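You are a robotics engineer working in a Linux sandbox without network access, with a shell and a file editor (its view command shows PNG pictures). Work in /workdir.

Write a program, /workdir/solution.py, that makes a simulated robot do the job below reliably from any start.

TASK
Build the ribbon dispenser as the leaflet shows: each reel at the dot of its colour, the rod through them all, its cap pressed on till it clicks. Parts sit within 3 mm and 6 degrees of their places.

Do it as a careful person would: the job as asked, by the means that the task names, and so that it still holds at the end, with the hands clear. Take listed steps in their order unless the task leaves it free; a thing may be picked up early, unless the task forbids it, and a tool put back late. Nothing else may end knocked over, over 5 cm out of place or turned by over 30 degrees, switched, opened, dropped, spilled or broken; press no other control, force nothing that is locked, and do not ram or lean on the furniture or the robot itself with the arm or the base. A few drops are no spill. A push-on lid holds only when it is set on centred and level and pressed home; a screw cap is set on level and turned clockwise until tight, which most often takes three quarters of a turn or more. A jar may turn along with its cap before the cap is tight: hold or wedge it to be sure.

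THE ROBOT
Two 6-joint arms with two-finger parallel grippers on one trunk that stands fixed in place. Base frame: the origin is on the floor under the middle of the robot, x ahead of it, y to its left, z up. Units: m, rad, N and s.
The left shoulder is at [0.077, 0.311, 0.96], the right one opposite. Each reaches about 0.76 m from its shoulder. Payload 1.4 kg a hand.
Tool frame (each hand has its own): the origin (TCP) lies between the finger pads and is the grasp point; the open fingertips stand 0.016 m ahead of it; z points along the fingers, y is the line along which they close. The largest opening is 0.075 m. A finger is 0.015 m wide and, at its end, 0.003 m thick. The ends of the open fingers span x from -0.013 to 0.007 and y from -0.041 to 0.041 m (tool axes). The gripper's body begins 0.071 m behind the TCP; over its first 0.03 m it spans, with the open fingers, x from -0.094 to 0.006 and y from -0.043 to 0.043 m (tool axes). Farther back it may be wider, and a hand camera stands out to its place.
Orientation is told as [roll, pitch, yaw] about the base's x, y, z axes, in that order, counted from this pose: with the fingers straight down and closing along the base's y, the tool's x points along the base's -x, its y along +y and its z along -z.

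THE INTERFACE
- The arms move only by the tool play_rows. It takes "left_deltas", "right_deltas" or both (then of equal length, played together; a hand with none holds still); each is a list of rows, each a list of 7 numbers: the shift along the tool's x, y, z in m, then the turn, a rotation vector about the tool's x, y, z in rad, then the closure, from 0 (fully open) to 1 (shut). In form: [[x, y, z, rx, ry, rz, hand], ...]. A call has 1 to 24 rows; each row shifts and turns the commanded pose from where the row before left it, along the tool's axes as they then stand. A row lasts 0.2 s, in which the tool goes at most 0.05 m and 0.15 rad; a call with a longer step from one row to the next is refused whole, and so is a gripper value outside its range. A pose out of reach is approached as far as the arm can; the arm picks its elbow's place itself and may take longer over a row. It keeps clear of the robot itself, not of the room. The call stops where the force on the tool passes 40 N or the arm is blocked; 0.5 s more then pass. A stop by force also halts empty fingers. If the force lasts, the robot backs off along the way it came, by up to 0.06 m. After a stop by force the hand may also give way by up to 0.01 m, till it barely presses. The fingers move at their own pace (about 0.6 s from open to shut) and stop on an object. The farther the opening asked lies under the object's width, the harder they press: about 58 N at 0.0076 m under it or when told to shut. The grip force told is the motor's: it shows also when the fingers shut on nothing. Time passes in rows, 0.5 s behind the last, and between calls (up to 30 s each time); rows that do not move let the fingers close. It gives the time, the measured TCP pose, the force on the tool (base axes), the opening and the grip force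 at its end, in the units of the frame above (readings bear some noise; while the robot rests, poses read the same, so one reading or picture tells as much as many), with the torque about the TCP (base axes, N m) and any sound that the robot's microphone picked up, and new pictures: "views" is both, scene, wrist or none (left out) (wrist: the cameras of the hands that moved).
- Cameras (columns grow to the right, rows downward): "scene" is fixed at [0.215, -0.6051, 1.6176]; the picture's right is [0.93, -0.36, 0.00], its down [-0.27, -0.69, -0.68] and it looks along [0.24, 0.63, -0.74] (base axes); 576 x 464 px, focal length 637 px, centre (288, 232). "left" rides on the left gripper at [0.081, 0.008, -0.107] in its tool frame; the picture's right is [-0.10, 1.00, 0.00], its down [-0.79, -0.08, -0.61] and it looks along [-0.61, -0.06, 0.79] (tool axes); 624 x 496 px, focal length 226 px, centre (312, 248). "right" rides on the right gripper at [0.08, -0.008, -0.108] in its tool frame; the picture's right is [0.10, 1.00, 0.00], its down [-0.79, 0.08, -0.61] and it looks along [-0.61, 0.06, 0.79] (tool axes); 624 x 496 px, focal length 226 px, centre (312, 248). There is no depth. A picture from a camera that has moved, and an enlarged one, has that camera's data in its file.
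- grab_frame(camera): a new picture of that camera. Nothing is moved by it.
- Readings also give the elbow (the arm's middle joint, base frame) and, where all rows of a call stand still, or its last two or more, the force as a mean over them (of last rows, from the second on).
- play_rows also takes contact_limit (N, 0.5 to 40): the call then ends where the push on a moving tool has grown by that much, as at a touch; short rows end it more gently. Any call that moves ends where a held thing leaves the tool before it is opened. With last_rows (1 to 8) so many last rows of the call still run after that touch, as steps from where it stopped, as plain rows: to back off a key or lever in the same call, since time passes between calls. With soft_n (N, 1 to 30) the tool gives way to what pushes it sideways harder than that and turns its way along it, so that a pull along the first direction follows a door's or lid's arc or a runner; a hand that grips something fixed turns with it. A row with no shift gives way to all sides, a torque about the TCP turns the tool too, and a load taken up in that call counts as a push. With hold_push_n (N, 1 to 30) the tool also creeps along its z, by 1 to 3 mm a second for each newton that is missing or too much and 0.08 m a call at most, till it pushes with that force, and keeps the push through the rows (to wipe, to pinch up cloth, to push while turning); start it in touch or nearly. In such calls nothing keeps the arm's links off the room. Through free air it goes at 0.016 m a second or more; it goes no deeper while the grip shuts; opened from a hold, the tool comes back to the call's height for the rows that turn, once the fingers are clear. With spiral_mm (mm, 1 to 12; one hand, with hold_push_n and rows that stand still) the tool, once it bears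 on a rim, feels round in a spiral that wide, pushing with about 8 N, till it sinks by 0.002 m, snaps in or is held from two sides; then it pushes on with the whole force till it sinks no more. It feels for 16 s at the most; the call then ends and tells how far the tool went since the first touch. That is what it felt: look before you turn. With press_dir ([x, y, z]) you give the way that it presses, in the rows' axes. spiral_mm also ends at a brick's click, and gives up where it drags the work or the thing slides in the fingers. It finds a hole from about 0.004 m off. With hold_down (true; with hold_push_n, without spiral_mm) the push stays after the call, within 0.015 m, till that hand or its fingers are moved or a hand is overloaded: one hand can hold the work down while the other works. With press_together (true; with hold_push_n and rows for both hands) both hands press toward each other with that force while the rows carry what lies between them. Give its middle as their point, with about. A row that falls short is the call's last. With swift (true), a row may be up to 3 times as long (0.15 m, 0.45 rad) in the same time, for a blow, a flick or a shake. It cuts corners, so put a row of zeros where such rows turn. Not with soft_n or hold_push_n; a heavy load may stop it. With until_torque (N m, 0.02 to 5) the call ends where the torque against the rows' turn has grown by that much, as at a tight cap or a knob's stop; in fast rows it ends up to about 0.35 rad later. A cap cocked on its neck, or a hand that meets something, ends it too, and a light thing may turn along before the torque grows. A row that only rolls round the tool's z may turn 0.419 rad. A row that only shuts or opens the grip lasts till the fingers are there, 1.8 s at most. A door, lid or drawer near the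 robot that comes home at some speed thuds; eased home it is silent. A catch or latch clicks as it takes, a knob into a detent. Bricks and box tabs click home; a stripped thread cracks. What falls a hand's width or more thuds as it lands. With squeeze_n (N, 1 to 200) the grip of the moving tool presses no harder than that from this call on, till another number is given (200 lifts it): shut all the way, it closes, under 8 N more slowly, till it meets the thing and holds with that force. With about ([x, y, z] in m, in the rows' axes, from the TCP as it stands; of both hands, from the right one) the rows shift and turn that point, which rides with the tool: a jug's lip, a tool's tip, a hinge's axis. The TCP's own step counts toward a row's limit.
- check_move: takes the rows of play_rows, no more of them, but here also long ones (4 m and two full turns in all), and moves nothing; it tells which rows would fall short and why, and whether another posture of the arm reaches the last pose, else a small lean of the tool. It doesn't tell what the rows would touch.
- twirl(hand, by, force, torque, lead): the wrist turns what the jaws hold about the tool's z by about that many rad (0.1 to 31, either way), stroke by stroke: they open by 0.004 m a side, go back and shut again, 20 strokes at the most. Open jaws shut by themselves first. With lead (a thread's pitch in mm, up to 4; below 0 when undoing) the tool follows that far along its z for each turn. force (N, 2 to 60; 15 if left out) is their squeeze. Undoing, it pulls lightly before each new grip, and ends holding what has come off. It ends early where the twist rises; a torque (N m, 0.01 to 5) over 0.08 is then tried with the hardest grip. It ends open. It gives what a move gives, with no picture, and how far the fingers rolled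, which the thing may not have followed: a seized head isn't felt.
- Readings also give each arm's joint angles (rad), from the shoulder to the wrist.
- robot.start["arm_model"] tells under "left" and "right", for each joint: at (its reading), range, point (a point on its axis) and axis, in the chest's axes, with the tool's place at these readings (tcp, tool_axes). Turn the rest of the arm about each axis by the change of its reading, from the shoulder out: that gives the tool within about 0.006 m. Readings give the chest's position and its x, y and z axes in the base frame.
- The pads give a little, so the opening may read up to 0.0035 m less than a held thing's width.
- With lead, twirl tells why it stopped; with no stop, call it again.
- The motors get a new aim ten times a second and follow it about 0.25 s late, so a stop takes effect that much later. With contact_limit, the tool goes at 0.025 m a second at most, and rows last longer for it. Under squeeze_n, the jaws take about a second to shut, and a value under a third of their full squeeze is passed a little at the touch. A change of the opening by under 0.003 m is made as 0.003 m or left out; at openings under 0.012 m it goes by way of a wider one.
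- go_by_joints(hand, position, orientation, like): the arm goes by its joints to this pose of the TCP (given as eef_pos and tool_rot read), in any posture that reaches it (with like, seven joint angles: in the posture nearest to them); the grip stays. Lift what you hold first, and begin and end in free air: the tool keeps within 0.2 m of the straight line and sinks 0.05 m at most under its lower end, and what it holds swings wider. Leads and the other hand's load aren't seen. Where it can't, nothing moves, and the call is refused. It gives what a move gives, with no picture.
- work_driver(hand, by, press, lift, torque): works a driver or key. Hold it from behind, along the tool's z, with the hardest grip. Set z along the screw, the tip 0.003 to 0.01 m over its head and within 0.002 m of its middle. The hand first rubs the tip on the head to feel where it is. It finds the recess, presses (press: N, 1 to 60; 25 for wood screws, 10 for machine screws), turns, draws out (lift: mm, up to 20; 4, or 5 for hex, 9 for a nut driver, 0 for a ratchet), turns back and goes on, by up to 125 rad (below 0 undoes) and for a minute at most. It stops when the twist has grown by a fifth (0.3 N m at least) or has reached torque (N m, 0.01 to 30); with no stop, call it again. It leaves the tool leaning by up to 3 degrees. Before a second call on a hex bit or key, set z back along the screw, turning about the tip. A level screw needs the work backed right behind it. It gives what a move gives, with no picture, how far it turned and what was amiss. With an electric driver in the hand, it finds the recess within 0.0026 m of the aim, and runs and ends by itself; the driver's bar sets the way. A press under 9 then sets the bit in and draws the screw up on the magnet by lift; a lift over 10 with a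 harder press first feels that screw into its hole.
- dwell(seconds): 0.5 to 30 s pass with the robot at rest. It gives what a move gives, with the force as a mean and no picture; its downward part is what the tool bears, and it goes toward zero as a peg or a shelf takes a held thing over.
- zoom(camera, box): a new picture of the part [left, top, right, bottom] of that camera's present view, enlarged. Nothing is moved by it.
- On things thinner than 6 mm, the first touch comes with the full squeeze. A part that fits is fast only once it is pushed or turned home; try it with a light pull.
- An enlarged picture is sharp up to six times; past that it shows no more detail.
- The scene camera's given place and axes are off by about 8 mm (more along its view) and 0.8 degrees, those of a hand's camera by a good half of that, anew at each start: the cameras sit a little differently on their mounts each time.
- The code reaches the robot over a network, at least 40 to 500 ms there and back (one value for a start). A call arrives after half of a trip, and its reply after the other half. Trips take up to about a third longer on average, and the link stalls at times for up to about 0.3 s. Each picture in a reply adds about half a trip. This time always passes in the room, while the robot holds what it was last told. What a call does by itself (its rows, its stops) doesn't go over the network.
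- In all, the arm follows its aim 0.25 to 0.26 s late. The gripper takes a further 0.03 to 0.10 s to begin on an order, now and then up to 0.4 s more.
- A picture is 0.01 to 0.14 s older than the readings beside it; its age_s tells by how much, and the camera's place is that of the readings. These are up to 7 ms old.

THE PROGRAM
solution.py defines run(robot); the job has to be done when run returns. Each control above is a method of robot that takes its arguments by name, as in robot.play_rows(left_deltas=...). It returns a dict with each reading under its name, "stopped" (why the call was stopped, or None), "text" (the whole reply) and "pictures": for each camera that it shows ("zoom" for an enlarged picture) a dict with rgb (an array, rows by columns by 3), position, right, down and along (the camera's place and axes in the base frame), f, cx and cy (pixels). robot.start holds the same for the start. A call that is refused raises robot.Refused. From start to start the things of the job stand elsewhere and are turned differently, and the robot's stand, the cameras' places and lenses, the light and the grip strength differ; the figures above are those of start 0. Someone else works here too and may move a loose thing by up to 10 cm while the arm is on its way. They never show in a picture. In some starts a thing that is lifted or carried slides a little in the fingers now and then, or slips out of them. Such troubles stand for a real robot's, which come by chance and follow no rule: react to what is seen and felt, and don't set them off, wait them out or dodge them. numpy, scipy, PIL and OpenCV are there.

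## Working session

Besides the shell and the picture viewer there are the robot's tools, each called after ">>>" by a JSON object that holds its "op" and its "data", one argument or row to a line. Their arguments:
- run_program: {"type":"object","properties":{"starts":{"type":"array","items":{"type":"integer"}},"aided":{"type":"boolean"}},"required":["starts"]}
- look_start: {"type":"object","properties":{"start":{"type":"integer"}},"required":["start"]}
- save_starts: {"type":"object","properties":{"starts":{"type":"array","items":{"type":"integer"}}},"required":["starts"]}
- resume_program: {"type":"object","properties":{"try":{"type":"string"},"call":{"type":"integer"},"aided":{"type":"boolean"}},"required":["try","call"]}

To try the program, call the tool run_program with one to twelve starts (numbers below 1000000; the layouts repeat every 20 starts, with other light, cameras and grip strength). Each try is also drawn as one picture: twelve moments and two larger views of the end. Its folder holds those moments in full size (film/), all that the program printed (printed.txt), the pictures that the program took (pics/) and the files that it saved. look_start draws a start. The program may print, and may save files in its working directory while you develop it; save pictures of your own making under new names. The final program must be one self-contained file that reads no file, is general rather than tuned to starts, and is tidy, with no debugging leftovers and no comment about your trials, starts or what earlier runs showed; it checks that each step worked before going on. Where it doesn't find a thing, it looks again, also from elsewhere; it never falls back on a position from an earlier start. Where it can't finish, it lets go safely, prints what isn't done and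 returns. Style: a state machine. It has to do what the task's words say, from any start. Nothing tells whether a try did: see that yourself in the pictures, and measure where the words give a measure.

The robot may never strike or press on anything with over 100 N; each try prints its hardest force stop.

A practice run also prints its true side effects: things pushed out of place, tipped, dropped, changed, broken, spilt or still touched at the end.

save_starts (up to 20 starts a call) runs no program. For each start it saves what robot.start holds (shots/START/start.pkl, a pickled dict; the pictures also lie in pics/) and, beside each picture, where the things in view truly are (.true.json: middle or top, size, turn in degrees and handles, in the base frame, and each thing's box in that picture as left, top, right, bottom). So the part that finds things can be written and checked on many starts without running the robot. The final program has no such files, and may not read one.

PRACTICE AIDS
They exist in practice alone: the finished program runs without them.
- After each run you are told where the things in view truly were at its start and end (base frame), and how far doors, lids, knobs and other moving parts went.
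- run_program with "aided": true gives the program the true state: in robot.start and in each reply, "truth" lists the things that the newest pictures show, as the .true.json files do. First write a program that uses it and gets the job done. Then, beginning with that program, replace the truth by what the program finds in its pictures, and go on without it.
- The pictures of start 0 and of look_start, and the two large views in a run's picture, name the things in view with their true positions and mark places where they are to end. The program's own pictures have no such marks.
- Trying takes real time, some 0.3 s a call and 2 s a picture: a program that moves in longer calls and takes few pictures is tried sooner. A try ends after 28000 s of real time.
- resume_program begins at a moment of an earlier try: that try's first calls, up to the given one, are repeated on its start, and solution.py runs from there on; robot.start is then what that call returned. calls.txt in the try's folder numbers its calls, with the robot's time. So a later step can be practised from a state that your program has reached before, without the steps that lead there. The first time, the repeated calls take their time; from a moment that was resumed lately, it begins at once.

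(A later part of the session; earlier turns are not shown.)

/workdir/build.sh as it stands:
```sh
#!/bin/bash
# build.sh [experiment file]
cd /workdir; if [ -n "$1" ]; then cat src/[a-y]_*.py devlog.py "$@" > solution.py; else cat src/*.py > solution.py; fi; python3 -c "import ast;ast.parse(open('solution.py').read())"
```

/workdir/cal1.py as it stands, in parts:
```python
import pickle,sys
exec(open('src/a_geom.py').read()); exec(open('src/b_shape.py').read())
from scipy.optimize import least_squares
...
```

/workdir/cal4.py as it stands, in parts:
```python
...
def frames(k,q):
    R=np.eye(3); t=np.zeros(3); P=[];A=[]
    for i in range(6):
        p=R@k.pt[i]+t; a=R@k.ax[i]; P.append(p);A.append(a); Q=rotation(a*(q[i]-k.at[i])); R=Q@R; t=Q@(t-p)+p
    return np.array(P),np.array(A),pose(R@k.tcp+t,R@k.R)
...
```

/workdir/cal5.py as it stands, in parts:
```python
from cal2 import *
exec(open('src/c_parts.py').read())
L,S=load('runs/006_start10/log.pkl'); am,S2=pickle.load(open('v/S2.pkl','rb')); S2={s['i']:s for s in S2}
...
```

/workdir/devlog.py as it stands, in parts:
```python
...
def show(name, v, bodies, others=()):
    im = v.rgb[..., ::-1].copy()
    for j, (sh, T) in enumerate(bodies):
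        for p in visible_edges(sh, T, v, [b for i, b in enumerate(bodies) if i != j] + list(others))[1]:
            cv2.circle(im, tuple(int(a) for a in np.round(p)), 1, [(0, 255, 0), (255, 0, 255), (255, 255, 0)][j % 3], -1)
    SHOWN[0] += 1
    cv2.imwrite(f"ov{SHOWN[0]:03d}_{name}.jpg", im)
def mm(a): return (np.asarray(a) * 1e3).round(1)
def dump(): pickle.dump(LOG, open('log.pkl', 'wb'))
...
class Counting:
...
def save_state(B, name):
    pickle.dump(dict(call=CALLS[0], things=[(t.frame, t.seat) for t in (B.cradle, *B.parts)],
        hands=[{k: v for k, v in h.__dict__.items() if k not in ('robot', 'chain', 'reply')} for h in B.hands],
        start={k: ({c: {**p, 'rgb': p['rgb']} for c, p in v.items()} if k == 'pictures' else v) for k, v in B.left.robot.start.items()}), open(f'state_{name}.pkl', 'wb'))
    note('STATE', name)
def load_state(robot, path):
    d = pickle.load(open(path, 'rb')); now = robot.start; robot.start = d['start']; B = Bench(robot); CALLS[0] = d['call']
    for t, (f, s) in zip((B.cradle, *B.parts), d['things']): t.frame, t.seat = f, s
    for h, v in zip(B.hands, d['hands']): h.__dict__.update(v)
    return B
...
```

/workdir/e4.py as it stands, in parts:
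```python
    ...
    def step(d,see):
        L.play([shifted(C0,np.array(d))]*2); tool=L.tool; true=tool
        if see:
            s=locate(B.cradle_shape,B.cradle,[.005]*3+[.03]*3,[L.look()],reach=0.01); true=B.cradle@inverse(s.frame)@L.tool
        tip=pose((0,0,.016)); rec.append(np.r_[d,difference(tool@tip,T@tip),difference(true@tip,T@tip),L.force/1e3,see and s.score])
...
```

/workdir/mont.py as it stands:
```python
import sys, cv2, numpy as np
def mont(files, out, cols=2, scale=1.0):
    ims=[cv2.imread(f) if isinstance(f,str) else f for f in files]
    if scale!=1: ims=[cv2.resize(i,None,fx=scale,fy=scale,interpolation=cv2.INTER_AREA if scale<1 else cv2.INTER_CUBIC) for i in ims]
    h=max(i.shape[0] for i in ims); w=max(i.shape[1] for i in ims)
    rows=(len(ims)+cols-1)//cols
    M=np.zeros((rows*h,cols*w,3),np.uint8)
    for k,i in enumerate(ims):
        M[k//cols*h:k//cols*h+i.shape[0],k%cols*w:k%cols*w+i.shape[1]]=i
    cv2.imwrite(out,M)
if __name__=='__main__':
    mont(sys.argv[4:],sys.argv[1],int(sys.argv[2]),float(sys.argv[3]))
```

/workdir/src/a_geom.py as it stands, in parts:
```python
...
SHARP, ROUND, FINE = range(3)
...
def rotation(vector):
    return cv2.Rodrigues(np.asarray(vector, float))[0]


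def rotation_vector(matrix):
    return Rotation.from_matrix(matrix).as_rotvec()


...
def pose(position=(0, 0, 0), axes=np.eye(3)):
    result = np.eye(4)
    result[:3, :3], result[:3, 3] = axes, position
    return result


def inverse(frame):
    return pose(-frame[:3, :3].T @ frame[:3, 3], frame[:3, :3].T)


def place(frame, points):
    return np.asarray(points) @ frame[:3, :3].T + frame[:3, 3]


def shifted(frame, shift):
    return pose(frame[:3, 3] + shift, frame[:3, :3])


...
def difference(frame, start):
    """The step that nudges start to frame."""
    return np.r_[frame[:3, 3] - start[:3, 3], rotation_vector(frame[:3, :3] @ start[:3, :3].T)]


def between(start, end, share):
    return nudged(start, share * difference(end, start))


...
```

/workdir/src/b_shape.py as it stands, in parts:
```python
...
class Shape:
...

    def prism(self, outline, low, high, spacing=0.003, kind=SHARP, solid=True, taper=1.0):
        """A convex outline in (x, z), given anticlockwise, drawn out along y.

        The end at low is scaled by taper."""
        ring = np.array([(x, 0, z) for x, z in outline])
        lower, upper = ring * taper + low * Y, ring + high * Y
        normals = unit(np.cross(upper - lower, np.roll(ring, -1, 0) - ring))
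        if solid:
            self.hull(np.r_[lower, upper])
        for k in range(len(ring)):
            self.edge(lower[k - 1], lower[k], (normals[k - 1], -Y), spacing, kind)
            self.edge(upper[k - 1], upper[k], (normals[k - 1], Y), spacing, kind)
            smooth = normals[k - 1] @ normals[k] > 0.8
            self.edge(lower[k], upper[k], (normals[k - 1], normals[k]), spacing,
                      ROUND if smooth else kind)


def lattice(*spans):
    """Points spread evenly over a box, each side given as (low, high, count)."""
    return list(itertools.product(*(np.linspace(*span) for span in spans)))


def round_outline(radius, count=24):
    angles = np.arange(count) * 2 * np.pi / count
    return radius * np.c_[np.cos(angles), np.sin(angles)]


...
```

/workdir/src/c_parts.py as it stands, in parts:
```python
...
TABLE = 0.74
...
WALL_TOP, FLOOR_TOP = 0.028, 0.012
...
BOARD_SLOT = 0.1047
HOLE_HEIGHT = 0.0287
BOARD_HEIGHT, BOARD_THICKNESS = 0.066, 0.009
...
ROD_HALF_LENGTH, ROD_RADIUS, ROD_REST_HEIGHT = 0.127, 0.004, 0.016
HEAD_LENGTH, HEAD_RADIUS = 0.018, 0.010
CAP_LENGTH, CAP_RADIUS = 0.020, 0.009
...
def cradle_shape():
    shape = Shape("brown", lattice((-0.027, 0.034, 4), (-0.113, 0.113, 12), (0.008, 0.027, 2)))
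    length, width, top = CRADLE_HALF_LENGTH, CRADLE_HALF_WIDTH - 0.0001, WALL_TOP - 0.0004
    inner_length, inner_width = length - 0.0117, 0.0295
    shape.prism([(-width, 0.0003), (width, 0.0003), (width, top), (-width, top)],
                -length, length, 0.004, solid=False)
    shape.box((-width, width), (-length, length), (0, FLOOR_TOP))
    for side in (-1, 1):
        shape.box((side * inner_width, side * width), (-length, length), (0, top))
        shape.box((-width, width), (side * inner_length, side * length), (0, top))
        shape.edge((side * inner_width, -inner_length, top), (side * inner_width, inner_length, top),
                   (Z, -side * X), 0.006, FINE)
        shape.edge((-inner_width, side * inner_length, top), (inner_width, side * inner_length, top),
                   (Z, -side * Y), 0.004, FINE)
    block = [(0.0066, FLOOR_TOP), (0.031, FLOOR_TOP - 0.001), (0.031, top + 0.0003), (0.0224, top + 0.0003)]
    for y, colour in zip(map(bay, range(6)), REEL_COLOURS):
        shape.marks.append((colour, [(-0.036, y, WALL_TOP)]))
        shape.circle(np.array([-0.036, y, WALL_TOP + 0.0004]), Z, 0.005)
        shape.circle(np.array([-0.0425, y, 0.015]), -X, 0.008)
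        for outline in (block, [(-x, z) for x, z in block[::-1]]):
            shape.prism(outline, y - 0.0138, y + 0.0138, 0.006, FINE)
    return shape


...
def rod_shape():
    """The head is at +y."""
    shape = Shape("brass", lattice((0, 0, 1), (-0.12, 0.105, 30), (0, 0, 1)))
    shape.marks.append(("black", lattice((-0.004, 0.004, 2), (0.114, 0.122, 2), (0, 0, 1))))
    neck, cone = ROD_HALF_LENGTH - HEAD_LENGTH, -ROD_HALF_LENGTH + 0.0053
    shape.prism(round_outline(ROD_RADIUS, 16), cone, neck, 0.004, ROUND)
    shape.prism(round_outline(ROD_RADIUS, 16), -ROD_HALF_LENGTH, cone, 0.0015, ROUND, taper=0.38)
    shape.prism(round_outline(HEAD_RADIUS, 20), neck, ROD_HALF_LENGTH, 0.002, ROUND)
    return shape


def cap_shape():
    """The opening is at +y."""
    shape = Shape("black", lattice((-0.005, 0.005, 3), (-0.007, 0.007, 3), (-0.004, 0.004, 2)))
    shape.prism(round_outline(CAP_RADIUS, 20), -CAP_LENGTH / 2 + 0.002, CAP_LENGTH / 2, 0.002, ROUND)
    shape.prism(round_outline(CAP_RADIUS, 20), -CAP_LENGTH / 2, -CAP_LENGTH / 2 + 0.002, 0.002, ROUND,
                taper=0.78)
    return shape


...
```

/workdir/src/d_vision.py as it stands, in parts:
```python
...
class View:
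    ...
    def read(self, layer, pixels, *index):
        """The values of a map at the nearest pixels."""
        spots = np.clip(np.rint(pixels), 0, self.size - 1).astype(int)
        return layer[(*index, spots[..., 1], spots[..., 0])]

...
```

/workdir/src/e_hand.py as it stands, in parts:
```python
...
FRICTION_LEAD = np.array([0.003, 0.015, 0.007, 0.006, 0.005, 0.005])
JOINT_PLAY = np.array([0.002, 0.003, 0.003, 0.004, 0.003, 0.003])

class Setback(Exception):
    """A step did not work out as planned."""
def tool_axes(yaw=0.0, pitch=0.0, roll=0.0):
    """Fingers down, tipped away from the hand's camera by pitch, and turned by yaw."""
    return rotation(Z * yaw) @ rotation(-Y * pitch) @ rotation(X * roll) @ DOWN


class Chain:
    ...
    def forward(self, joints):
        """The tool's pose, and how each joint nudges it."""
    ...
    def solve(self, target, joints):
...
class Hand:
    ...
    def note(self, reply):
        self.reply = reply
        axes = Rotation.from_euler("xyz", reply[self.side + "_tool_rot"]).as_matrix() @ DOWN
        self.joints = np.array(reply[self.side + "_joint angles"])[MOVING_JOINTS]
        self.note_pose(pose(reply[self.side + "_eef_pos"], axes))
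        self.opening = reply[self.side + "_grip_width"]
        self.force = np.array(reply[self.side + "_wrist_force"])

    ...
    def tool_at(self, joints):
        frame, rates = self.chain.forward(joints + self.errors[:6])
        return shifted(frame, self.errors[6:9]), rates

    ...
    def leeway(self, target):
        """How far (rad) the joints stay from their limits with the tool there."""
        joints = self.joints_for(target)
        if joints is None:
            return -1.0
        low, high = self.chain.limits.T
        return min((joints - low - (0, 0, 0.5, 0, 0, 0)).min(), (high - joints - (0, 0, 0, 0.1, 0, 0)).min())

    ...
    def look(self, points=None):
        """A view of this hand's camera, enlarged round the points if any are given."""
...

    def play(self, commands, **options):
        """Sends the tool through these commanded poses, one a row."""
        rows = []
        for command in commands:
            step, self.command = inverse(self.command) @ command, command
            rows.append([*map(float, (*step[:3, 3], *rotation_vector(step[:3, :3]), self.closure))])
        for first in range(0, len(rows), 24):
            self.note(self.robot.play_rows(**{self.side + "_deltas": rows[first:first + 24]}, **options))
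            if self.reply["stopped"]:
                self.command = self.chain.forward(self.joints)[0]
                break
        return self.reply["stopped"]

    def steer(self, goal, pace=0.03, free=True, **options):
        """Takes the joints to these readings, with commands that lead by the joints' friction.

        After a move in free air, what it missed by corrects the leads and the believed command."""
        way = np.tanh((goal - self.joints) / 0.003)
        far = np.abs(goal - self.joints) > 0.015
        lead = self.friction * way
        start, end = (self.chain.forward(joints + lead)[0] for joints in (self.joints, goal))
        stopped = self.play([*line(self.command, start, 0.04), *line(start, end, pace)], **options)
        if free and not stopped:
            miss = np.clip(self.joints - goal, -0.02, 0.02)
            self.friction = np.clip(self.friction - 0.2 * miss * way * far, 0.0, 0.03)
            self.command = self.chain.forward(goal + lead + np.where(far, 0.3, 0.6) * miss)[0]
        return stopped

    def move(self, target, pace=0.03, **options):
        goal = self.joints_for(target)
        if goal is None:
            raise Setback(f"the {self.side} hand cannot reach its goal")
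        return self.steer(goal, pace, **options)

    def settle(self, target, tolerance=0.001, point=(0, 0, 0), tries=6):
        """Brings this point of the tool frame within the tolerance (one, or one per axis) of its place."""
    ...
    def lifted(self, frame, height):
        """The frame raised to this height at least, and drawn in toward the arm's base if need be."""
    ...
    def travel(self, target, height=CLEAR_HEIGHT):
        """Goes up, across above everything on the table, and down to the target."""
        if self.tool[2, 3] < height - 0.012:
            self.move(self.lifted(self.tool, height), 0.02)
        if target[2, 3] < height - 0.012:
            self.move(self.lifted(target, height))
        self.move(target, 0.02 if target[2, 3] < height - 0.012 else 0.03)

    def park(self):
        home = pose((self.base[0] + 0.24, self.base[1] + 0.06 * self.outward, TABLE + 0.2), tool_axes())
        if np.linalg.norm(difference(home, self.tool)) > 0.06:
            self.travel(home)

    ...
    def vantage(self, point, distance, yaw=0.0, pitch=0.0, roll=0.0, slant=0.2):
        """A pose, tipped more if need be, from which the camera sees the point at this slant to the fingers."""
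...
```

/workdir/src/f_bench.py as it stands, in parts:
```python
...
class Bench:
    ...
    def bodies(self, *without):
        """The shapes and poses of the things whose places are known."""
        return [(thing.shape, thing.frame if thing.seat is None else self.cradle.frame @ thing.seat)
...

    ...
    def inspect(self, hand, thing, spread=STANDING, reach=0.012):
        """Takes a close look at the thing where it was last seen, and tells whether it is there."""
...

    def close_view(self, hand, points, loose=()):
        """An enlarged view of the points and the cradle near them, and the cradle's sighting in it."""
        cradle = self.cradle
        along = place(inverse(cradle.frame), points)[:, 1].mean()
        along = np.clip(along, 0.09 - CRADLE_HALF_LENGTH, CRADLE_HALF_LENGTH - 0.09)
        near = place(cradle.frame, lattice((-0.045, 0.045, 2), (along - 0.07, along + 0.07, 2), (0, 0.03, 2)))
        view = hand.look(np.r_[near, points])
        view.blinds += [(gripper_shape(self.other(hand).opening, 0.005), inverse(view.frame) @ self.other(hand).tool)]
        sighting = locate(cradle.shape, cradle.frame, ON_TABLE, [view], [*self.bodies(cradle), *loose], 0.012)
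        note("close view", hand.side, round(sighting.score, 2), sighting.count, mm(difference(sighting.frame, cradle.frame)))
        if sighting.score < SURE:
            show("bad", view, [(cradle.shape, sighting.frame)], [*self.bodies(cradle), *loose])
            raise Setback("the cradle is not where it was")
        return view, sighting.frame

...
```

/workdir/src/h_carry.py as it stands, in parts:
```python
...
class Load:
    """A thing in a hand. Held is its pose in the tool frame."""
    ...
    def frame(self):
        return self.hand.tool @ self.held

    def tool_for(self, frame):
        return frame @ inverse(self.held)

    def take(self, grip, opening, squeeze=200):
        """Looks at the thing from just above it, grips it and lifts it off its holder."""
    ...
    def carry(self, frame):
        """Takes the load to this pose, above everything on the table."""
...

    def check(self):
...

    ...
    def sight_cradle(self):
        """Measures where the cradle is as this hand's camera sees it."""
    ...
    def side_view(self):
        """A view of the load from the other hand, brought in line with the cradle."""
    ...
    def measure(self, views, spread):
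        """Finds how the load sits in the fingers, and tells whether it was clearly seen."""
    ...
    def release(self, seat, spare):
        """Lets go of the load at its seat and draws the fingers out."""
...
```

```bash
cd /workdir && cat > src/j_rod.py <<'EOF'


# ---------------------------------------------------------------- the rod

AXIS_HEIGHT = FLOOR_TOP + HOLE_HEIGHT
BOARD_FACE = BOARD_SLOT + BOARD_THICKNESS / 2
ROD_SEAT = pose((0, BOARD_FACE + HEAD_LENGTH - ROD_HALF_LENGTH, AXIS_HEIGHT))
ROD_TIP = np.array([0, -ROD_HALF_LENGTH, 0])
STROKE = 2 * ROD_HALF_LENGTH - HEAD_LENGTH
ROD_IN_HAND = (0.005, 0.003, 0.005, 0.04, 0.001, 0.03)
END_LEAN = 0.55
# How the rod's tip is aimed from try to try: across the cradle and upward.
ROD_AIMS = ((0, 0), (0, 0), (0, 2), (2, 0), (-2, 0), (0, -2), (0, 4), (3, 3), (-3, 3))


def end_grip(hand, inner_end, depth):
    """The tool's pose to hold the head or the cap, leaning away from the dispenser.

    The fingers keep behind the part's inner end and reach this depth below its axis."""
    axes = tool_axes(hand.outward * np.pi / 2, -END_LEAN)
    front, lowest = axes @ (0.0057, 0, 0.016), axes @ (-0.0048, 0, 0.016)
    return pose((0, inner_end + hand.outward * 0.003 - front[1], -depth - lowest[2]), axes)


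def least_roll(hand, grip, frames):
    """The least turn about the part's axis with which the arm reaches all the frames."""
    for angle in np.arange(0, 0.9, 0.05):
        roll = pose(axes=rotation(-Y * angle))
        if all(hand.leeway(frame @ roll @ grip) > 0.06 for frame in frames):
            return roll
    raise Setback(f"the {hand.side} hand cannot reach that far")


def thread_rod(bench):
    """Takes the rod by its head and feeds it in from the red end. The hand keeps hold of it."""
    hand, observer, rod, cradle = bench.left, bench.right, bench.rod, bench.cradle
    load = Load(bench, hand, rod, 2 * HEAD_RADIUS)
    grip = end_grip(hand, ROD_HALF_LENGTH - HEAD_LENGTH, 0.007)
    first = least_roll(hand, grip, [rod.frame, shifted(rod.frame, 0.04 * Z)])
    roll = least_roll(hand, grip, [cradle.frame @ ROD_SEAT @ pose(out * Y) for out in (0, STROKE + 0.03)])

    def drawn(out, across=0.0, up=0.0):
        """The rod drawn out this far, and swung about the hole that it enters to aim its tip."""
        pivot = ROD_TIP + Y * max(0.0, STROKE - out)
        lever = max(0.06, STROKE - out)
        swing = pose(pivot, rotation(np.array([-up, 0, across]) / lever)) @ pose(-pivot)
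        shift = np.array([across, 0, up]) * (out > STROKE - 0.03)
        return cradle.frame @ ROD_SEAT @ pose(out * Y + shift) @ (np.eye(4) if shift.any() else swing) @ roll

    def left_over():
        return place(inverse(cradle.frame @ ROD_SEAT), load.frame[:3, 3])[1]

    def say(tag): note(tag, mm(place(inverse(cradle.frame @ ROD_SEAT) @ load.frame, ROD_TIP) - ROD_TIP), mm(difference(load.frame, drawn(0))[3:]), hand.force, hand.opening)

    observer.park()
    load.take(first @ grip, 2 * HEAD_RADIUS + 0.02)
    load.held = load.held @ first
    load.carry(drawn(STROKE + 0.025))
    hand.settle(load.tool_for(drawn(STROKE + 0.025)), 0.002, place(load.held, ROD_TIP))
    views = []
    for distance, yaw, pitch, slant in ((0.31, 0.5, 0.6, 0.5), (0.33, 1.1, 0.1, 0.3)):
        observer.travel(observer.vantage(place(load.frame, ROD_TIP), distance, yaw, pitch, slant=slant))
        views.append(load.side_view())
    load.measure(views[::-1], ROD_IN_HAND)
    middle = place(cradle.frame, [(0, 0.05, 0.04)])
    correction = cradle.frame @ inverse(bench.close_view(observer, middle)[1])
    hand.move(load.tool_for(drawn(STROKE + 0.006)), 0.008)
    hand.settle(load.tool_for(drawn(STROKE + 0.006)), (0.001, 0.003, 0.001), place(load.held, ROD_TIP)); say("poised")
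    for across, up in np.array(ROD_AIMS) / 1000:
        while True:
            out = max(left_over() - 0.025, -0.003)
            hand.move(load.tool_for(drawn(out, across, up)), 0.007, free=False)
            load.check()
            cradle.frame = correction @ bench.close_view(observer, middle)[1]; say(f"in {mm(out)}")
            if left_over() < 0.0015:
                return load
            if left_over() > out + 0.008 or out < 0:
                break
        hand.move(load.tool_for(drawn(left_over() + 0.008)), 0.007, free=False); say("back")
    raise Setback("the rod does not go through")
EOF
cat > e13.py <<'EOF'
def run(robot):
    robot=Counting(robot); B=load_state(robot,'/workdir/runs/020_start3/state_reels.pkl'); L,R=B.hands
    load=thread_rod(B); pickle.dump(load.held,open('held.pkl','wb')); save_state(B,'rod')
    show('end',L.look(),[(B.cradle.shape,B.cradle.frame),(B.rod.shape,load.frame)])
EOF
./build.sh e13.py; grep -n "^428\|^429\|^427" runs/020_start3/calls.txt | cut -c1-150
```

```text
427:427 727.8 s play_rows
428:428 729.6 s play_rows
```

>>> {"op": "resume_program", "data": {
  "try": "020_start3",
  "call": 428
}}

```text
start 3: the program crashed; ended at 795 s after 42 calls; force stops 0; side effects: ribbon dispenser rod is still touched; picture: runs/022_start3/film.png
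truly, at the start (base frame, m): dispenser cradle middle [0.531, 0.042, 0.755], turned 55.0 degrees; end board middle [0.54, 0.24, 0.773], turned -90.0 degrees; end board middle [0.54, -0.14, 0.773], turned -90.0 degrees; divider middle [0.355, -0.14, 0.767], turned -90.0 degrees; divider middle [0.355, -0.195, 0.767], turned -90.0 degrees; divider middle [0.355, -0.25, 0.767], turned -90.0 degrees; divider middle [0.45, -0.17, 0.767], turned -90.0 degrees; divider middle [0.45, -0.225, 0.767], turned -90.0 degrees; red satin reel middle [0.45, 0.302, 0.765], turned 180.0 degrees; orange satin reel middle [0.355, 0.24, 0.765], turned 180.0 degrees; yellow satin reel middle [0.45, 0.364, 0.765], turned 180.0 degrees; green satin reel middle [0.355, 0.364, 0.765], turned 180.0 degrees; blue satin reel middle [0.45, 0.24, 0.765], turned 180.0 degrees; purple satin reel middle [0.355, 0.302, 0.765], turned 180.0 degrees; reel rod middle [0.355, 0.055, 0.756], turned -90.0 degrees; rod cap middle [0.54, -0.23, 0.749], turned 90.0 degrees
truly, at the end (base frame, m): dispenser cradle middle [0.436, 0.006, 0.755], turned -91.0 degrees; end board middle [0.437, 0.109, 0.789], turned -91.0 degrees; end board middle [0.436, -0.1, 0.787], turned -91.0 degrees; divider middle [0.436, -0.063, 0.781], turned -91.0 degrees; divider middle [0.436, -0.028, 0.781], turned -91.0 degrees; divider middle [0.436, 0.006, 0.781], turned -91.0 degrees; divider middle [0.436, 0.04, 0.781], turned -91.0 degrees; divider middle [0.438, 0.075, 0.781], turned -91.0 degrees; red satin reel middle [0.438, 0.092, 0.783], turned 179.0 degrees; orange satin reel middle [0.437, 0.058, 0.782], turned 5.0 degrees; yellow satin reel middle [0.437, 0.024, 0.782], turned 179.0 degrees; green satin reel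 middle [0.436, -0.01, 0.782], turned 98.0 degrees; blue satin reel middle [0.436, -0.044, 0.783], turned 179.0 degrees; purple satin reel middle [0.435, -0.081, 0.782], turned 12.0 degrees; reel rod middle [0.436, 0.032, 0.784], turned 162.0 degrees; rod cap middle [0.54, -0.23, 0.749], turned 90.0 degrees
Traceback (most recent call last):
  File "solution.py", line 1481, in run
    load=thread_rod(B); pickle.dump(load.held,open('held.pkl','wb')); save_state(B,'rod')
  File "solution.py", line 1419, in thread_rod
    cradle.frame = correction @ bench.close_view(observer, middle)[1]; say(f"in {mm(out)}")
                                ~~~~~~~~~~~~~~~~^^^^^^^^^^^^^^^^^^
  File "solution.py", line 1009, in close_view
    raise Setback("the cradle is not where it was")
<run_path>.Setback: the cradle is not where it was
```

```bash
cd /workdir && cat runs/022_start3/notes.txt; python3 mont.py v/a.png 2 1.0 runs/022_start3/ov*.jpg
```

```text
[432] inspect rod 0.86 130 [-0.6 -1.2 -0.6  1.7  0.5 -0.5]
[436] taken [-0.4 -0.9  0.3  1.6 -1.5  1.5] [ 0.3 -0.2 -0.1  2.1 -1.7  0. ] 0.019
[445] close view right 0.93 315 [  0.5   3.3   0.3   5.4 -13.2   0.3]
[447] close view right 0.83 254 [ 0.4  0.8 -1.   2.7 -0.2  3.3]
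[447] measure 0.63 228 [ 3.7  1.4 -1.   2.2 -0.   8.7]
[448] close view right 0.87 265 [ 0.3  0.7 -0.4  3.  -2.1  3.2]
[450] poised [  0.3 242.3  -0.5] [-0.  -0.9  1.9] [ 2.1  1.7 -1.3] 0.019
[452] close view right 0.89 264 [ 0.3  0.7 -0.3  3.3 -2.1  3.5]
[452] in 217.3 [ -0.1 216.4  -0.4] [4.1 2.8 0.6] [ 3.6  2.1 -2.1] 0.019
[454] close view right 0.87 263 [ 0.3  0.7 -0.4  2.6 -2.4  3.1]
[454] in 191.4 [ -0.5 190.9   1.3] [ 0.9  3.5 -0. ] [ 3.1  2.8 -2. ] 0.019
[456] close view right 0.88 266 [ 0.4  0.6 -0.3  2.9 -2.   3. ]
[456] in 165.9 [  0.4 166.2   1.7] [2.6 1.9 1.3] [ 2.8  3.1 -2.3] 0.019
[458] close view right 0.87 265 [ 0.7  0.4 -0.1  3.  -2.2  3.4]
[458] in 141.2 [ -0.  142.6   0.7] [8.2 3.9 2.2] [ 2.   1.4 -2.6] 0.019
[460] close view right 0.88 264 [ 0.3  0.7 -0.4  3.5 -2.2  3.7]
[460] in 117.6 [ -0.2 118.3   1.9] [ 8.2  1.5 -3.5] [ 2.1  0.9 -1.5] 0.019
[462] close view right 0.88 264 [ 0.3  0.7 -0.4  3.1 -2.1  3. ]
[462] in 93.3 [ 1.2 94.1  3.2] [ 5.  -0.2  3.1] [ 3.8  1.7 -2.3] 0.019
[464] close view right 0.86 262 [ 0.3  0.7 -0.4  2.8 -1.8  3.4]
[464] in 69.1 [ 0.5 69.4  5.2] [ 2.8 -0.7  2.3] [ 3.4  2.3 -2.8] 0.019
[466] close view right 0.87 265 [ 0.3  0.6 -0.4  2.7 -0.9  3. ]
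[466] in 44.4 [ 1.7 43.2  3.8] [-8.  12.2 11. ] [ 3.8  1.3 -1.5] 0.019
[468] close view right 0.85 265 [ 0.3  0.6 -0.3  2.1 -2.1  2.8]
[468] in 18.2 [ 2.2 24.6  5.4] [ 3.3  7.7 12.1] [-0.8  4.3  0.8] 0.019
[470] close view right 0.0 266 [ 1.3  2.5  1.1  4.5 -4.3 14. ]
```

View /workdir/v/a.png

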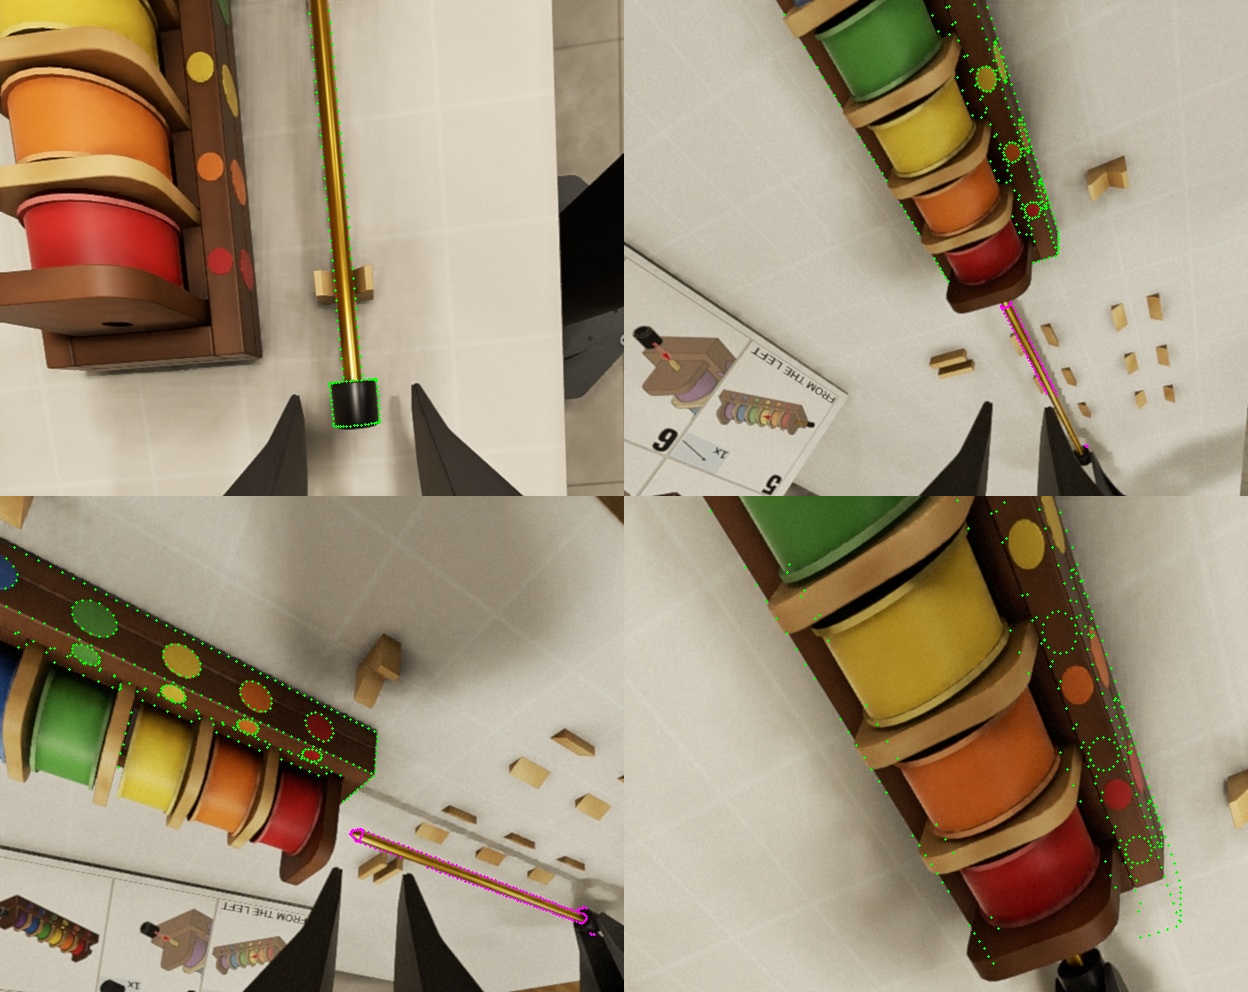

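```bash
cd /workdir && python3 - <<'EOF'
p='src/j_rod.py'; s=open(p).read()
a=s.index('    def drawn(out'); b=s.index('    def left_over')
s=s[:a]+'''    def drawn(out, across=0.0, up=0.0):
        """The rod drawn out this far, dipping toward its tip, and the tip aimed aside."""
        inside = max(0.0, STROKE - out)
        aim, pivot = np.array([across, 0, up]), ROD_TIP + inside * Y
        if inside < 0.03:
            swing = pose(pivot + aim, rotation(DIP * X))
        else:
            swing = pose(pivot, rotation(DIP * X + np.cross(aim, Y) / max(inside, 0.06)))
        return cradle.frame @ ROD_SEAT @ pose(out * Y) @ swing @ pose(-pivot) @ roll

'''+s[b:]
s=s.replace("END_LEAN = 0.55\n","END_LEAN = 0.55\nDIP = 0.01  # so that the rod rides on the dividers and does not lift them\n")
a=s.index('        while True:'); b=s.index('            load.check()')
s=s[:a]+'''        while True:
            out = max(left_over() - 0.017, -0.002)
            target = load.tool_for(drawn(out, across, up))
            hand.move(target, 0.007)
            hand.settle(target, (0.0015, 0.02, 0.0012), tries=3)
'''+s[b:]
s=s.replace("bench.close_view(observer, middle)[1]; say","bench.close_view(observer, middle, reach=0.022)[1]; say")
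open(p,'w').write(s)
p='src/f_bench.py'; s=open(p).read()
s=s.replace("def close_view(self, hand, points, loose=()):","def close_view(self, hand, points, loose=(), reach=0.012):").replace("[*self.bodies(cradle), *loose], 0.012)","[*self.bodies(cradle), *loose], reach)")
open(p,'w').write(s)
EOF
cat >> e13.py <<'EOF'
    c=B.cap; R.travel(R.lifted(c.frame@end_grip(R,0.01,0.006),TABLE+0.06)); B.inspect(R,c)
    show('cap',R.look(place(c.frame,lattice((-.02,.02,2),(-.02,.02,2),(0,0,1)))),[])
    R.travel(R.vantage(c.frame[:3,3],0.2,0.3,0.3,slant=0.4)); show('cap',R.look(place(c.frame,lattice((-.02,.02,2),(-.02,.02,2),(0,0,1)))),[])
    R.travel(R.vantage(c.frame[:3,3],0.2,1.0,0.3,slant=0.4)); show('cap',R.look(place(c.frame,lattice((-.02,.02,2),(-.02,.02,2),(0,0,1)))),[])
EOF
./build.sh e13.py
```

```text
(no output)
```

>>> {"op": "resume_program", "data": {
  "try": "020_start3",
  "call": 428
}}

```text
start 3: the program ran to its end; ended at 854 s after 84 calls; force stops 0; side effects: ribbon dispenser rod is still touched; picture: runs/023_start3/film.png
truly, at the start (base frame, m): dispenser cradle middle [0.531, 0.042, 0.755], turned 55.0 degrees; end board middle [0.54, 0.24, 0.773], turned -90.0 degrees; end board middle [0.54, -0.14, 0.773], turned -90.0 degrees; divider middle [0.355, -0.14, 0.767], turned -90.0 degrees; divider middle [0.355, -0.195, 0.767], turned -90.0 degrees; divider middle [0.355, -0.25, 0.767], turned -90.0 degrees; divider middle [0.45, -0.17, 0.767], turned -90.0 degrees; divider middle [0.45, -0.225, 0.767], turned -90.0 degrees; red satin reel middle [0.45, 0.302, 0.765], turned 180.0 degrees; orange satin reel middle [0.355, 0.24, 0.765], turned 180.0 degrees; yellow satin reel middle [0.45, 0.364, 0.765], turned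 180.0 degrees; green satin reel middle [0.355, 0.364, 0.765], turned 180.0 degrees; blue satin reel middle [0.45, 0.24, 0.765], turned 180.0 degrees; purple satin reel middle [0.355, 0.302, 0.765], turned 180.0 degrees; reel rod middle [0.355, 0.055, 0.756], turned -90.0 degrees; rod cap middle [0.54, -0.23, 0.749], turned 90.0 degrees
truly, at the end (base frame, m): dispenser cradle middle [0.436, 0.02, 0.755], turned -92.0 degrees; end board middle [0.439, 0.123, 0.787], turned -92.0 degrees; end board middle [0.433, -0.085, 0.787], turned -91.0 degrees; divider middle [0.434, -0.049, 0.781], turned -92.0 degrees; divider middle [0.435, -0.015, 0.781], turned -92.0 degrees; divider middle [0.435, 0.02, 0.781], turned -92.0 degrees; divider middle [0.436, 0.054, 0.781], turned -92.0 degrees; divider middle [0.438, 0.088, 0.781], turned -92.0 degrees; red satin reel middle [0.438, 0.105, 0.783], turned 175.0 degrees; orange satin reel middle [0.437, 0.072, 0.782], turned 116.0 degrees; yellow satin reel middle [0.436, 0.038, 0.782], turned 116.0 degrees; green satin reel middle [0.435, 0.003, 0.782], turned 116.0 degrees; blue satin reel middle [0.434, -0.03, 0.783], turned 178.0 degrees; purple satin reel middle [0.433, -0.068, 0.782], turned 100.0 degrees; reel rod middle [0.437, 0.021, 0.782], turned 177.0 degrees; rod cap middle [0.54, -0.23, 0.749], turned 90.0 degrees
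```

```bash
cd /workdir && grep -v "close view" runs/023_start3/notes.txt; python3 mont.py v/a.png 3 0.75 runs/023_start3/ov00[2-9]*.jpg
```

```text
[432] inspect rod 0.89 130 [-0.6 -1.1 -0.3  3.5  0.6 -0.3]
[439] taken [ 0.4 -1.4 -1.3  4.4  1.7 -1.3] [ 0.6 -0.3 -0.   0.  -0.8 -1.5] 0.019
[451] measure 0.58 235 [ 4.4  0.3 -1.2  4.7 -0.1  9.7]
[459] poised [  0.2 241.3   0. ] [ 0.1 -3.3 -1.4] [ 5.7  4.2 -2.8] 0.019
[463] in 224.3 [ -0.3 233.1  -3.6] [10.2 -5.4  4.3] [-2.2  2.7 -0.1] 0.019
[464] back [ -1.  236.6   3.1] [-5.3 10.8 -3.3] [-2.9 -1.6 -0.4] 0.019
[469] in 219.6 [ -0.6 216.    3.9] [-7.5  6.3 -2.6] [ 0.5 -0.9 -0.6] 0.019
[472] in 199.0 [ -0.7 197.6   3.1] [-11.4   2.7   1.6] [-2.7 -0.3  0.1] 0.019
[476] in 180.6 [ -0.8 180.    1.9] [-5.3  3.  -0.5] [-0.7  0.  -1.6] 0.019
[478] in 163.0 [ -0.3 161.7   0.6] [-2.3 -0.3 -2. ] [ 3.3  1.8 -2.2] 0.019
[480] in 144.7 [  0.2 145.1  -0.4] [ 0.9  0.1 -0. ] [ 2.3  0.9 -1.6] 0.019
[482] in 128.0 [  0.5 127.1  -1.4] [1.9 1.9 1.1] [ 3.1  2.6 -2. ] 0.019
[484] in 110.1 [  0.8 110.6  -2.5] [4.6 1.1 2. ] [ 2.6  1.8 -0.3] 0.019
[486] in 93.6 [ 1.2 94.3 -2.6] [4.9 0.2 3.8] [ 4.2  1.3 -2.3] 0.019
[488] in 77.3 [ 0.7 77.6 -2.5] [ 4.  -3.4 -0.2] [ 4.6  1.9 -2.4] 0.019
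[490] in 60.6 [ 0.7 60.4 -3.3] [ 5.6 -1.1  2.2] [-1.3  0.3 -1. ] 0.019
[492] in 43.4 [ 1.2 44.8 -2.7] [-0.8  1.3  1.8] [ 2.  1. -1.] 0.019
[494] in 27.8 [ 1.6 28.3 -2.4] [-1.7 -2.5  3.8] [ 2.8  1.2 -1.9] 0.019
[496] in 11.2 [ 0.7 11.9 -1.5] [-0.8 -4.9  0.6] [ 4.   0.4 -2.7] 0.019
[498] in -2.0 [ 0.8 -0.4 -2.7] [ 0.7 -1.4  2.5] [2.4 2.7 0.4] 0.019
[498] STATE rod
[503] inspect cap 0.89 36 [ 2.2 -3.5 -0.2 -0.  -0.2 -9.4]
```

View /workdir/v/a.png

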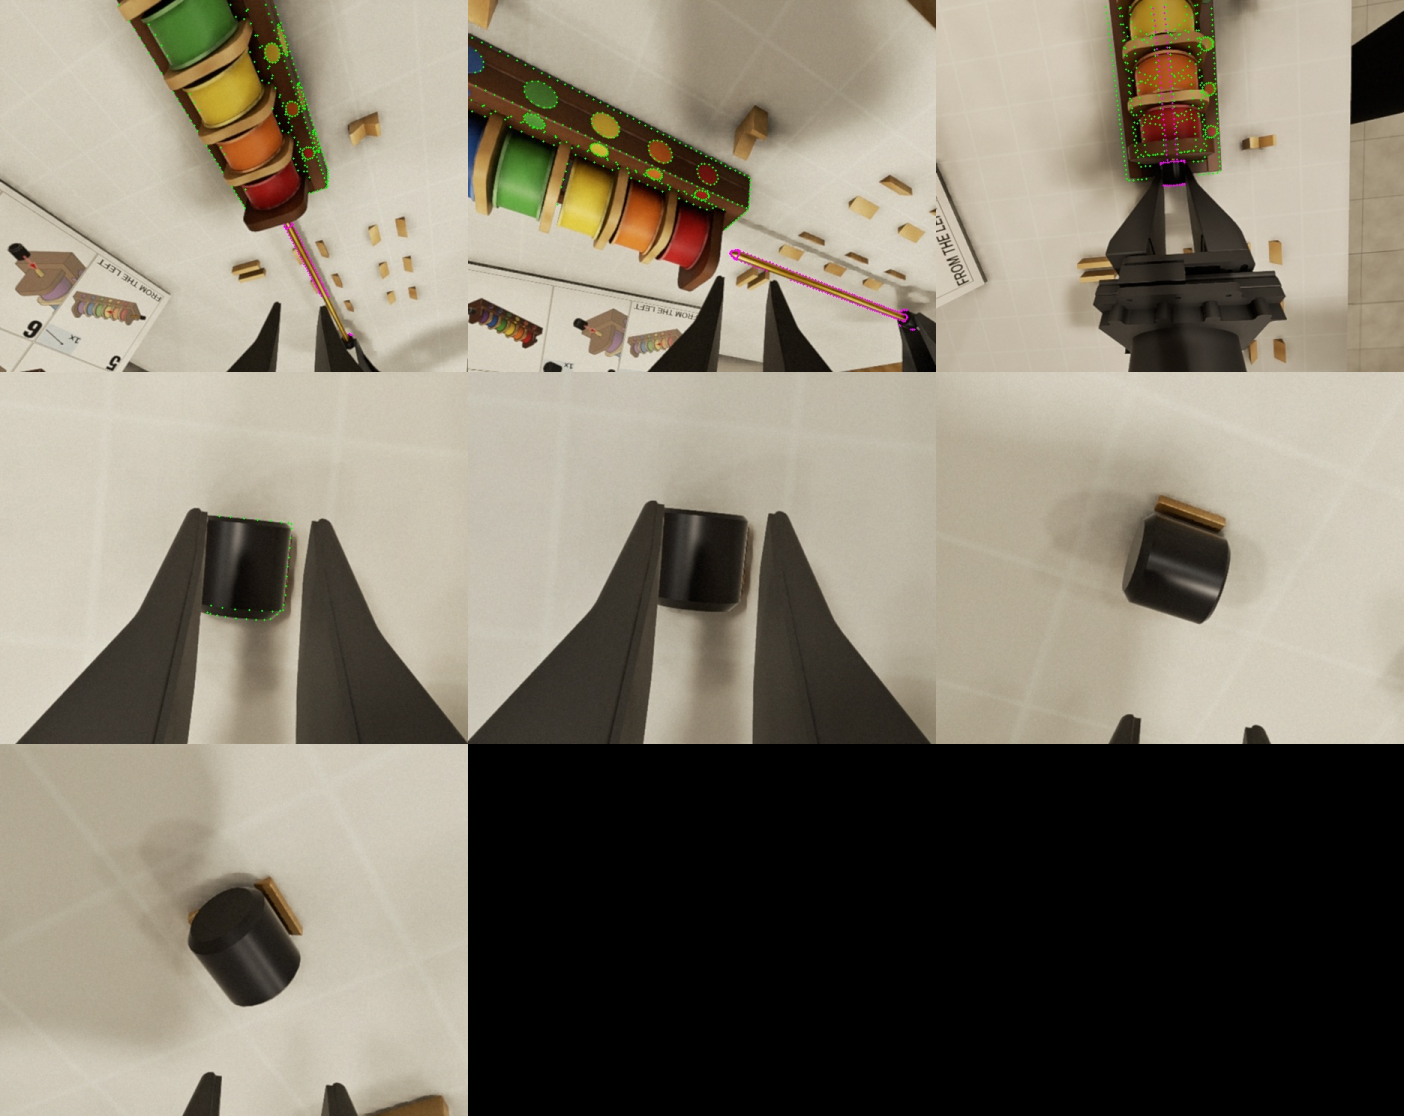

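```bash
cd /workdir && ls runs/023_start3/pics | tail -8; python3 - <<'EOF'
import cv2,glob,json,numpy as np
fs=sorted(glob.glob('runs/023_start3/pics/*zoom*.png'))[-3:]
ims=[]
for f in fs:
    im=cv2.imread(f); print(f,im.shape,json.load(open(f[:-4]+'.json')))
    im=im[110:390,190:470]; im=(255*(im/255.)**0.6).astype(np.uint8); ims.append(cv2.resize(im,None,fx=2,fy=2,interpolation=cv2.INTER_CUBIC))
cv2.imwrite('v/a.png',np.hstack(ims))
EOF
```

```text
558_zoom.json
558_zoom.png
559_zoom.json
559_zoom.png
563_zoom.json
563_zoom.png
568_zoom.json
568_zoom.png
runs/023_start3/pics/559_zoom.png (496, 624, 3) {'position': [0.5319, -0.2287, 0.9419], 'right': [0.9927, 0.1017, 0.0658], 'down': [0.0967, -0.9925, 0.0753], 'along': [0.073, -0.0684, -0.995], 'f': 1131.4, 'cx': 333.0, 'cy': 325.0, 'age_s': 0.02}
runs/023_start3/pics/563_zoom.png (496, 624, 3) {'position': [0.4126, -0.2757, 0.9117], 'right': [-0.3841, 0.9233, 0.0007], 'down': [0.525, 0.2177, 0.8228], 'along': [0.7595, 0.3164, -0.5683], 'f': 1131.4, 'cx': 344.5, 'cy': 610.0, 'age_s': 0.036}
runs/023_start3/pics/568_zoom.png (496, 624, 3) {'position': [0.4666, -0.3473, 0.9068], 'right': [-0.8864, 0.4627, -0.0121], 'down': [0.2474, 0.4958, 0.8325], 'along': [0.3912, 0.7349, -0.5539], 'f': 1131.4, 'cx': 367.0, 'cy': 591.0, 'age_s': 0.035}
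```

View /workdir/v/a.png

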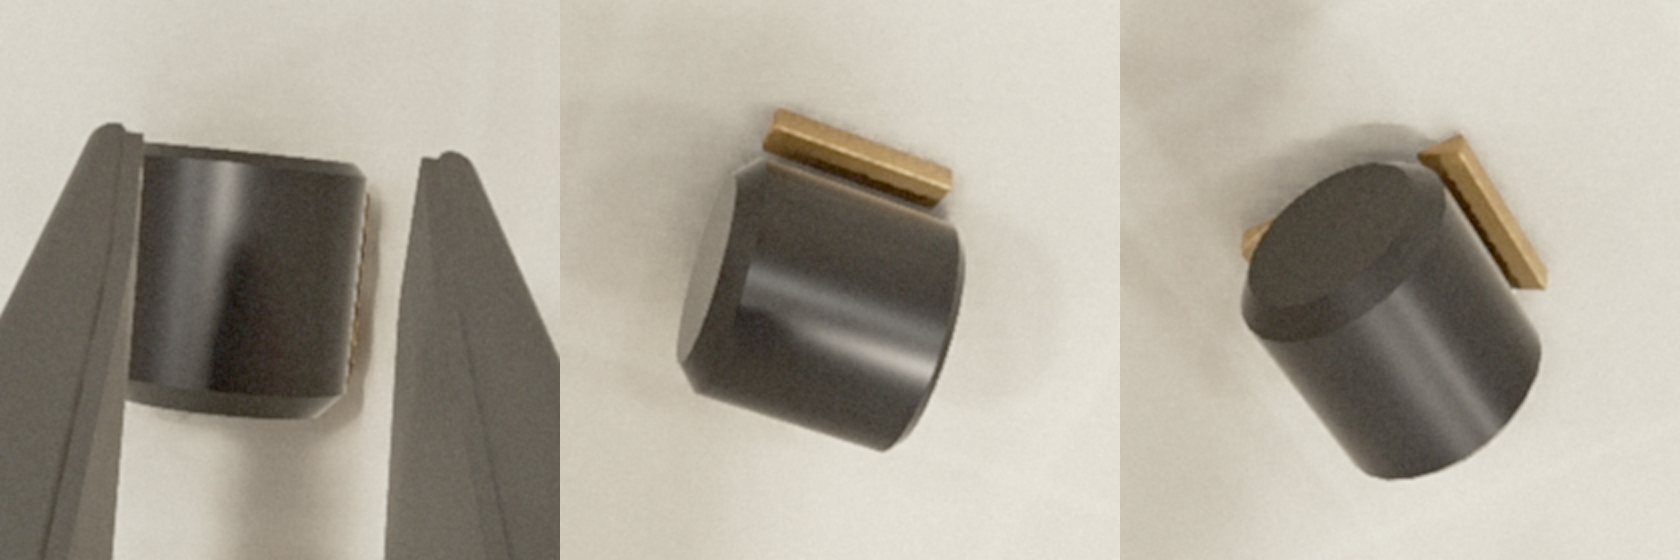

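```bash
cd /workdir && python3 - <<'EOF'
p='src/c_parts.py'; s=open(p).read()
a=s.index('    shape.prism(round_outline(CAP_RADIUS, 20), -CAP_LENGTH / 2 + 0.002, CAP_LENGTH / 2,'); b=s.index('    return shape',a)
s=s[:a]+'''    outline, half = round_outline(CAP_RADIUS, 20), CAP_LENGTH / 2
    shape.prism(outline, 0.002 - half, half - 0.001, 0.001, ROUND)
    shape.prism(outline, -half, 0.002 - half, 0.001, ROUND, scales=(0.78, 1))
    shape.prism(outline, half - 0.001, half, 0.001, ROUND, scales=(1, 0.89))
'''+s[b:]
s=s.replace("taper=0.38","scales=(0.38, 1)")
open(p,'w').write(s)
p='src/b_shape.py'; s=open(p).read()
s=s.replace("solid=True, taper=1.0):","solid=True, scales=(1, 1)):").replace("""drawn out along y.

        The end at low is scaled by taper.\"\"\"""","""drawn out along y and scaled at each end.\"\"\"""").replace("ring * taper + low * Y, ring + high * Y","ring * scales[0] + low * Y, ring * scales[1] + high * Y")
open(p,'w').write(s)
p='src/e_hand.py'; s=open(p).read()
a=s.index('    def play(self'); b=s.index('    def steer(')
s=s[:a]+'''    def rows(self, commands):
        """The rows that lead the command through these poses."""
        result = []
        for command in commands:
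            step, self.command = inverse(self.command) @ command, command
            result.append([*map(float, (*step[:3, 3], *rotation_vector(step[:3, :3]), self.closure))])
        return result

    def follow(self, reply):
        self.note(reply)
        if reply["stopped"]:
            self.command = self.chain.forward(self.joints)[0]

    def play(self, commands, **options):
        """Sends the tool through these commanded poses, one a row."""
        for first in range(0, len(commands), 24):
            rows = self.rows(commands[first:first + 24])
            self.follow(self.robot.play_rows(**{self.side + "_deltas": rows}, **options))
            if self.reply["stopped"]:
                break
        return self.reply["stopped"]

'''+s[b:]
s=s.replace("JOINT_PLAY =","JOINT_STIFFNESS = np.array([80, 80, 80, 10, 10, 10])  # N m / rad\nJOINT_PLAY =")
open(p,'w').write(s)
EOF
cat > src/k_cap.py <<'EOF'


# ---------------------------------------------------------------- the cap

CAP_SEAT = pose((0, -BOARD_FACE - CAP_LENGTH / 2, AXIS_HEIGHT))
CAP_IN_HAND = (0.0005, 0.003, 0.002, 0.02, 0.001, 0.01)


class Push:
    """Lets a soft arm push along a line through its load without bending away from it."""

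    def __init__(self, load, point, direction):
        self.hand, self.direction = load.hand, direction
        self.point = pose(place(load.held, point))
        self.target = self.hand.tool @ self.point
        self.bias = np.zeros(6)

    @property
    def advance(self):
        return self.direction @ difference(self.hand.tool @ self.point, self.target)[:3]

    def command(self, force):
        hand = self.hand
        tool, rates = hand.tool_at(hand.joints)
        rates[:3] += np.cross(rates[3:].T, tool[:3, :3] @ self.point[:3, 3]).T
        error = difference(shifted(self.target, self.advance * self.direction), tool @ self.point)
        note("    ", hand.side, mm(self.advance), mm(error), hand.force, hand.opening)
        change = np.linalg.solve(rates, error)
        self.bias += 0.4 * change
        lead = force * self.direction @ rates[:3] / JOINT_STIFFNESS
        return hand.chain.forward(hand.joints + change + self.bias + lead)[0]


def push_together(pushes, forces):
    rows = {}
    for push, force in zip(pushes, forces):
        start, end = push.hand.command, push.command(force)
        rows[push.hand.side + "_deltas"] = push.hand.rows([between(start, end, k / 4) for k in range(1, 5)])
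    reply = pushes[0].hand.robot.play_rows(**rows)
    for push in pushes:
        push.hand.follow(reply)
    return reply


def fit_cap(bench, rod):
    """Slides the cap onto the rod's tip and presses it against the hand that holds the head."""
    hand, cap, cradle = bench.right, bench.cap, bench.cradle
    load = Load(bench, hand, cap, 2 * CAP_RADIUS)
    grip = end_grip(hand, CAP_LENGTH / 2, 0.0055)
    first = least_roll(hand, grip, [cap.frame, shifted(cap.frame, 0.04 * Z)])
    roll = least_roll(hand, grip, [cradle.frame @ CAP_SEAT @ pose(-out * Y) for out in (0, 0.04)])

    def poised(out, across=0.0, up=0.0):
        return cradle.frame @ CAP_SEAT @ pose((across, -out, up - 0.001)) @ roll

    def say(tag): note(tag, mm(difference(load.frame, poised(0))), hand.force, hand.opening)

    load.take(first @ grip, 2 * CAP_RADIUS + 0.016)
    load.held = load.held @ first
    load.carry(poised(0.03))
    load.measure([load.sight_cradle()], CAP_IN_HAND)
    hand.move(load.tool_for(poised(0.022)), 0.008)
    hand.settle(load.tool_for(poised(0.022)), (0.001, 0.002, 0.001), load.held[:3, 3]); say("poised")
    load.measure([load.sight_cradle()], CAP_IN_HAND)
    hand.move(load.tool_for(poised(0.012)), 0.005, free=False); say("on")
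    hand.move(load.tool_for(poised(0.002)), 0.005, free=False); say("on")
    load.measure([load.sight_cradle()], CAP_IN_HAND); say("on")
    along = cradle.frame[:3, 1]
    pushes = Push(rod, -ROD_TIP, -along), Push(load, np.zeros(3), along)
    for force in np.arange(2, 40, 2.0):
        note("force", force)
        drift = pushes[0].advance
        reply = push_together(pushes, (force - 300 * drift, force))
        if "click" in reply["text"] or reply["stopped"]:
            note(reply["text"]); note({k: v for k, v in reply.items() if k != "text"})
            break
    for force in np.linspace(force, 0, 5):
        push_together(pushes, (force - 300 * pushes[0].advance, force))
    load.measure([load.sight_cradle()], CAP_IN_HAND); say("done")
    return load
EOF
cat > e14.py <<'EOF'
def run(robot):
    robot=Counting(robot); B=load_state(robot,'/workdir/runs/023_start3/state_rod.pkl'); L,R=B.hands
    rod=Load(B,L,B.rod,0.02); rod.held=pickle.load(open('/workdir/runs/023_start3/held.pkl','rb'))
    B.rod.frame,B.rod.seat=B.cradle.frame@ROD_SEAT,ROD_SEAT
    cap=fit_cap(B,rod)
    cap.release(CAP_SEAT,0.016); rod.release(ROD_SEAT,0.016)
    for h in B.hands: show('end',h.look(place(h.tool,lattice((-.04,.04,2),(-.04,.04,2),(.04,.04,1)))),[]); h.park()
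EOF
./build.sh e14.py
```

```text
(no output)
```

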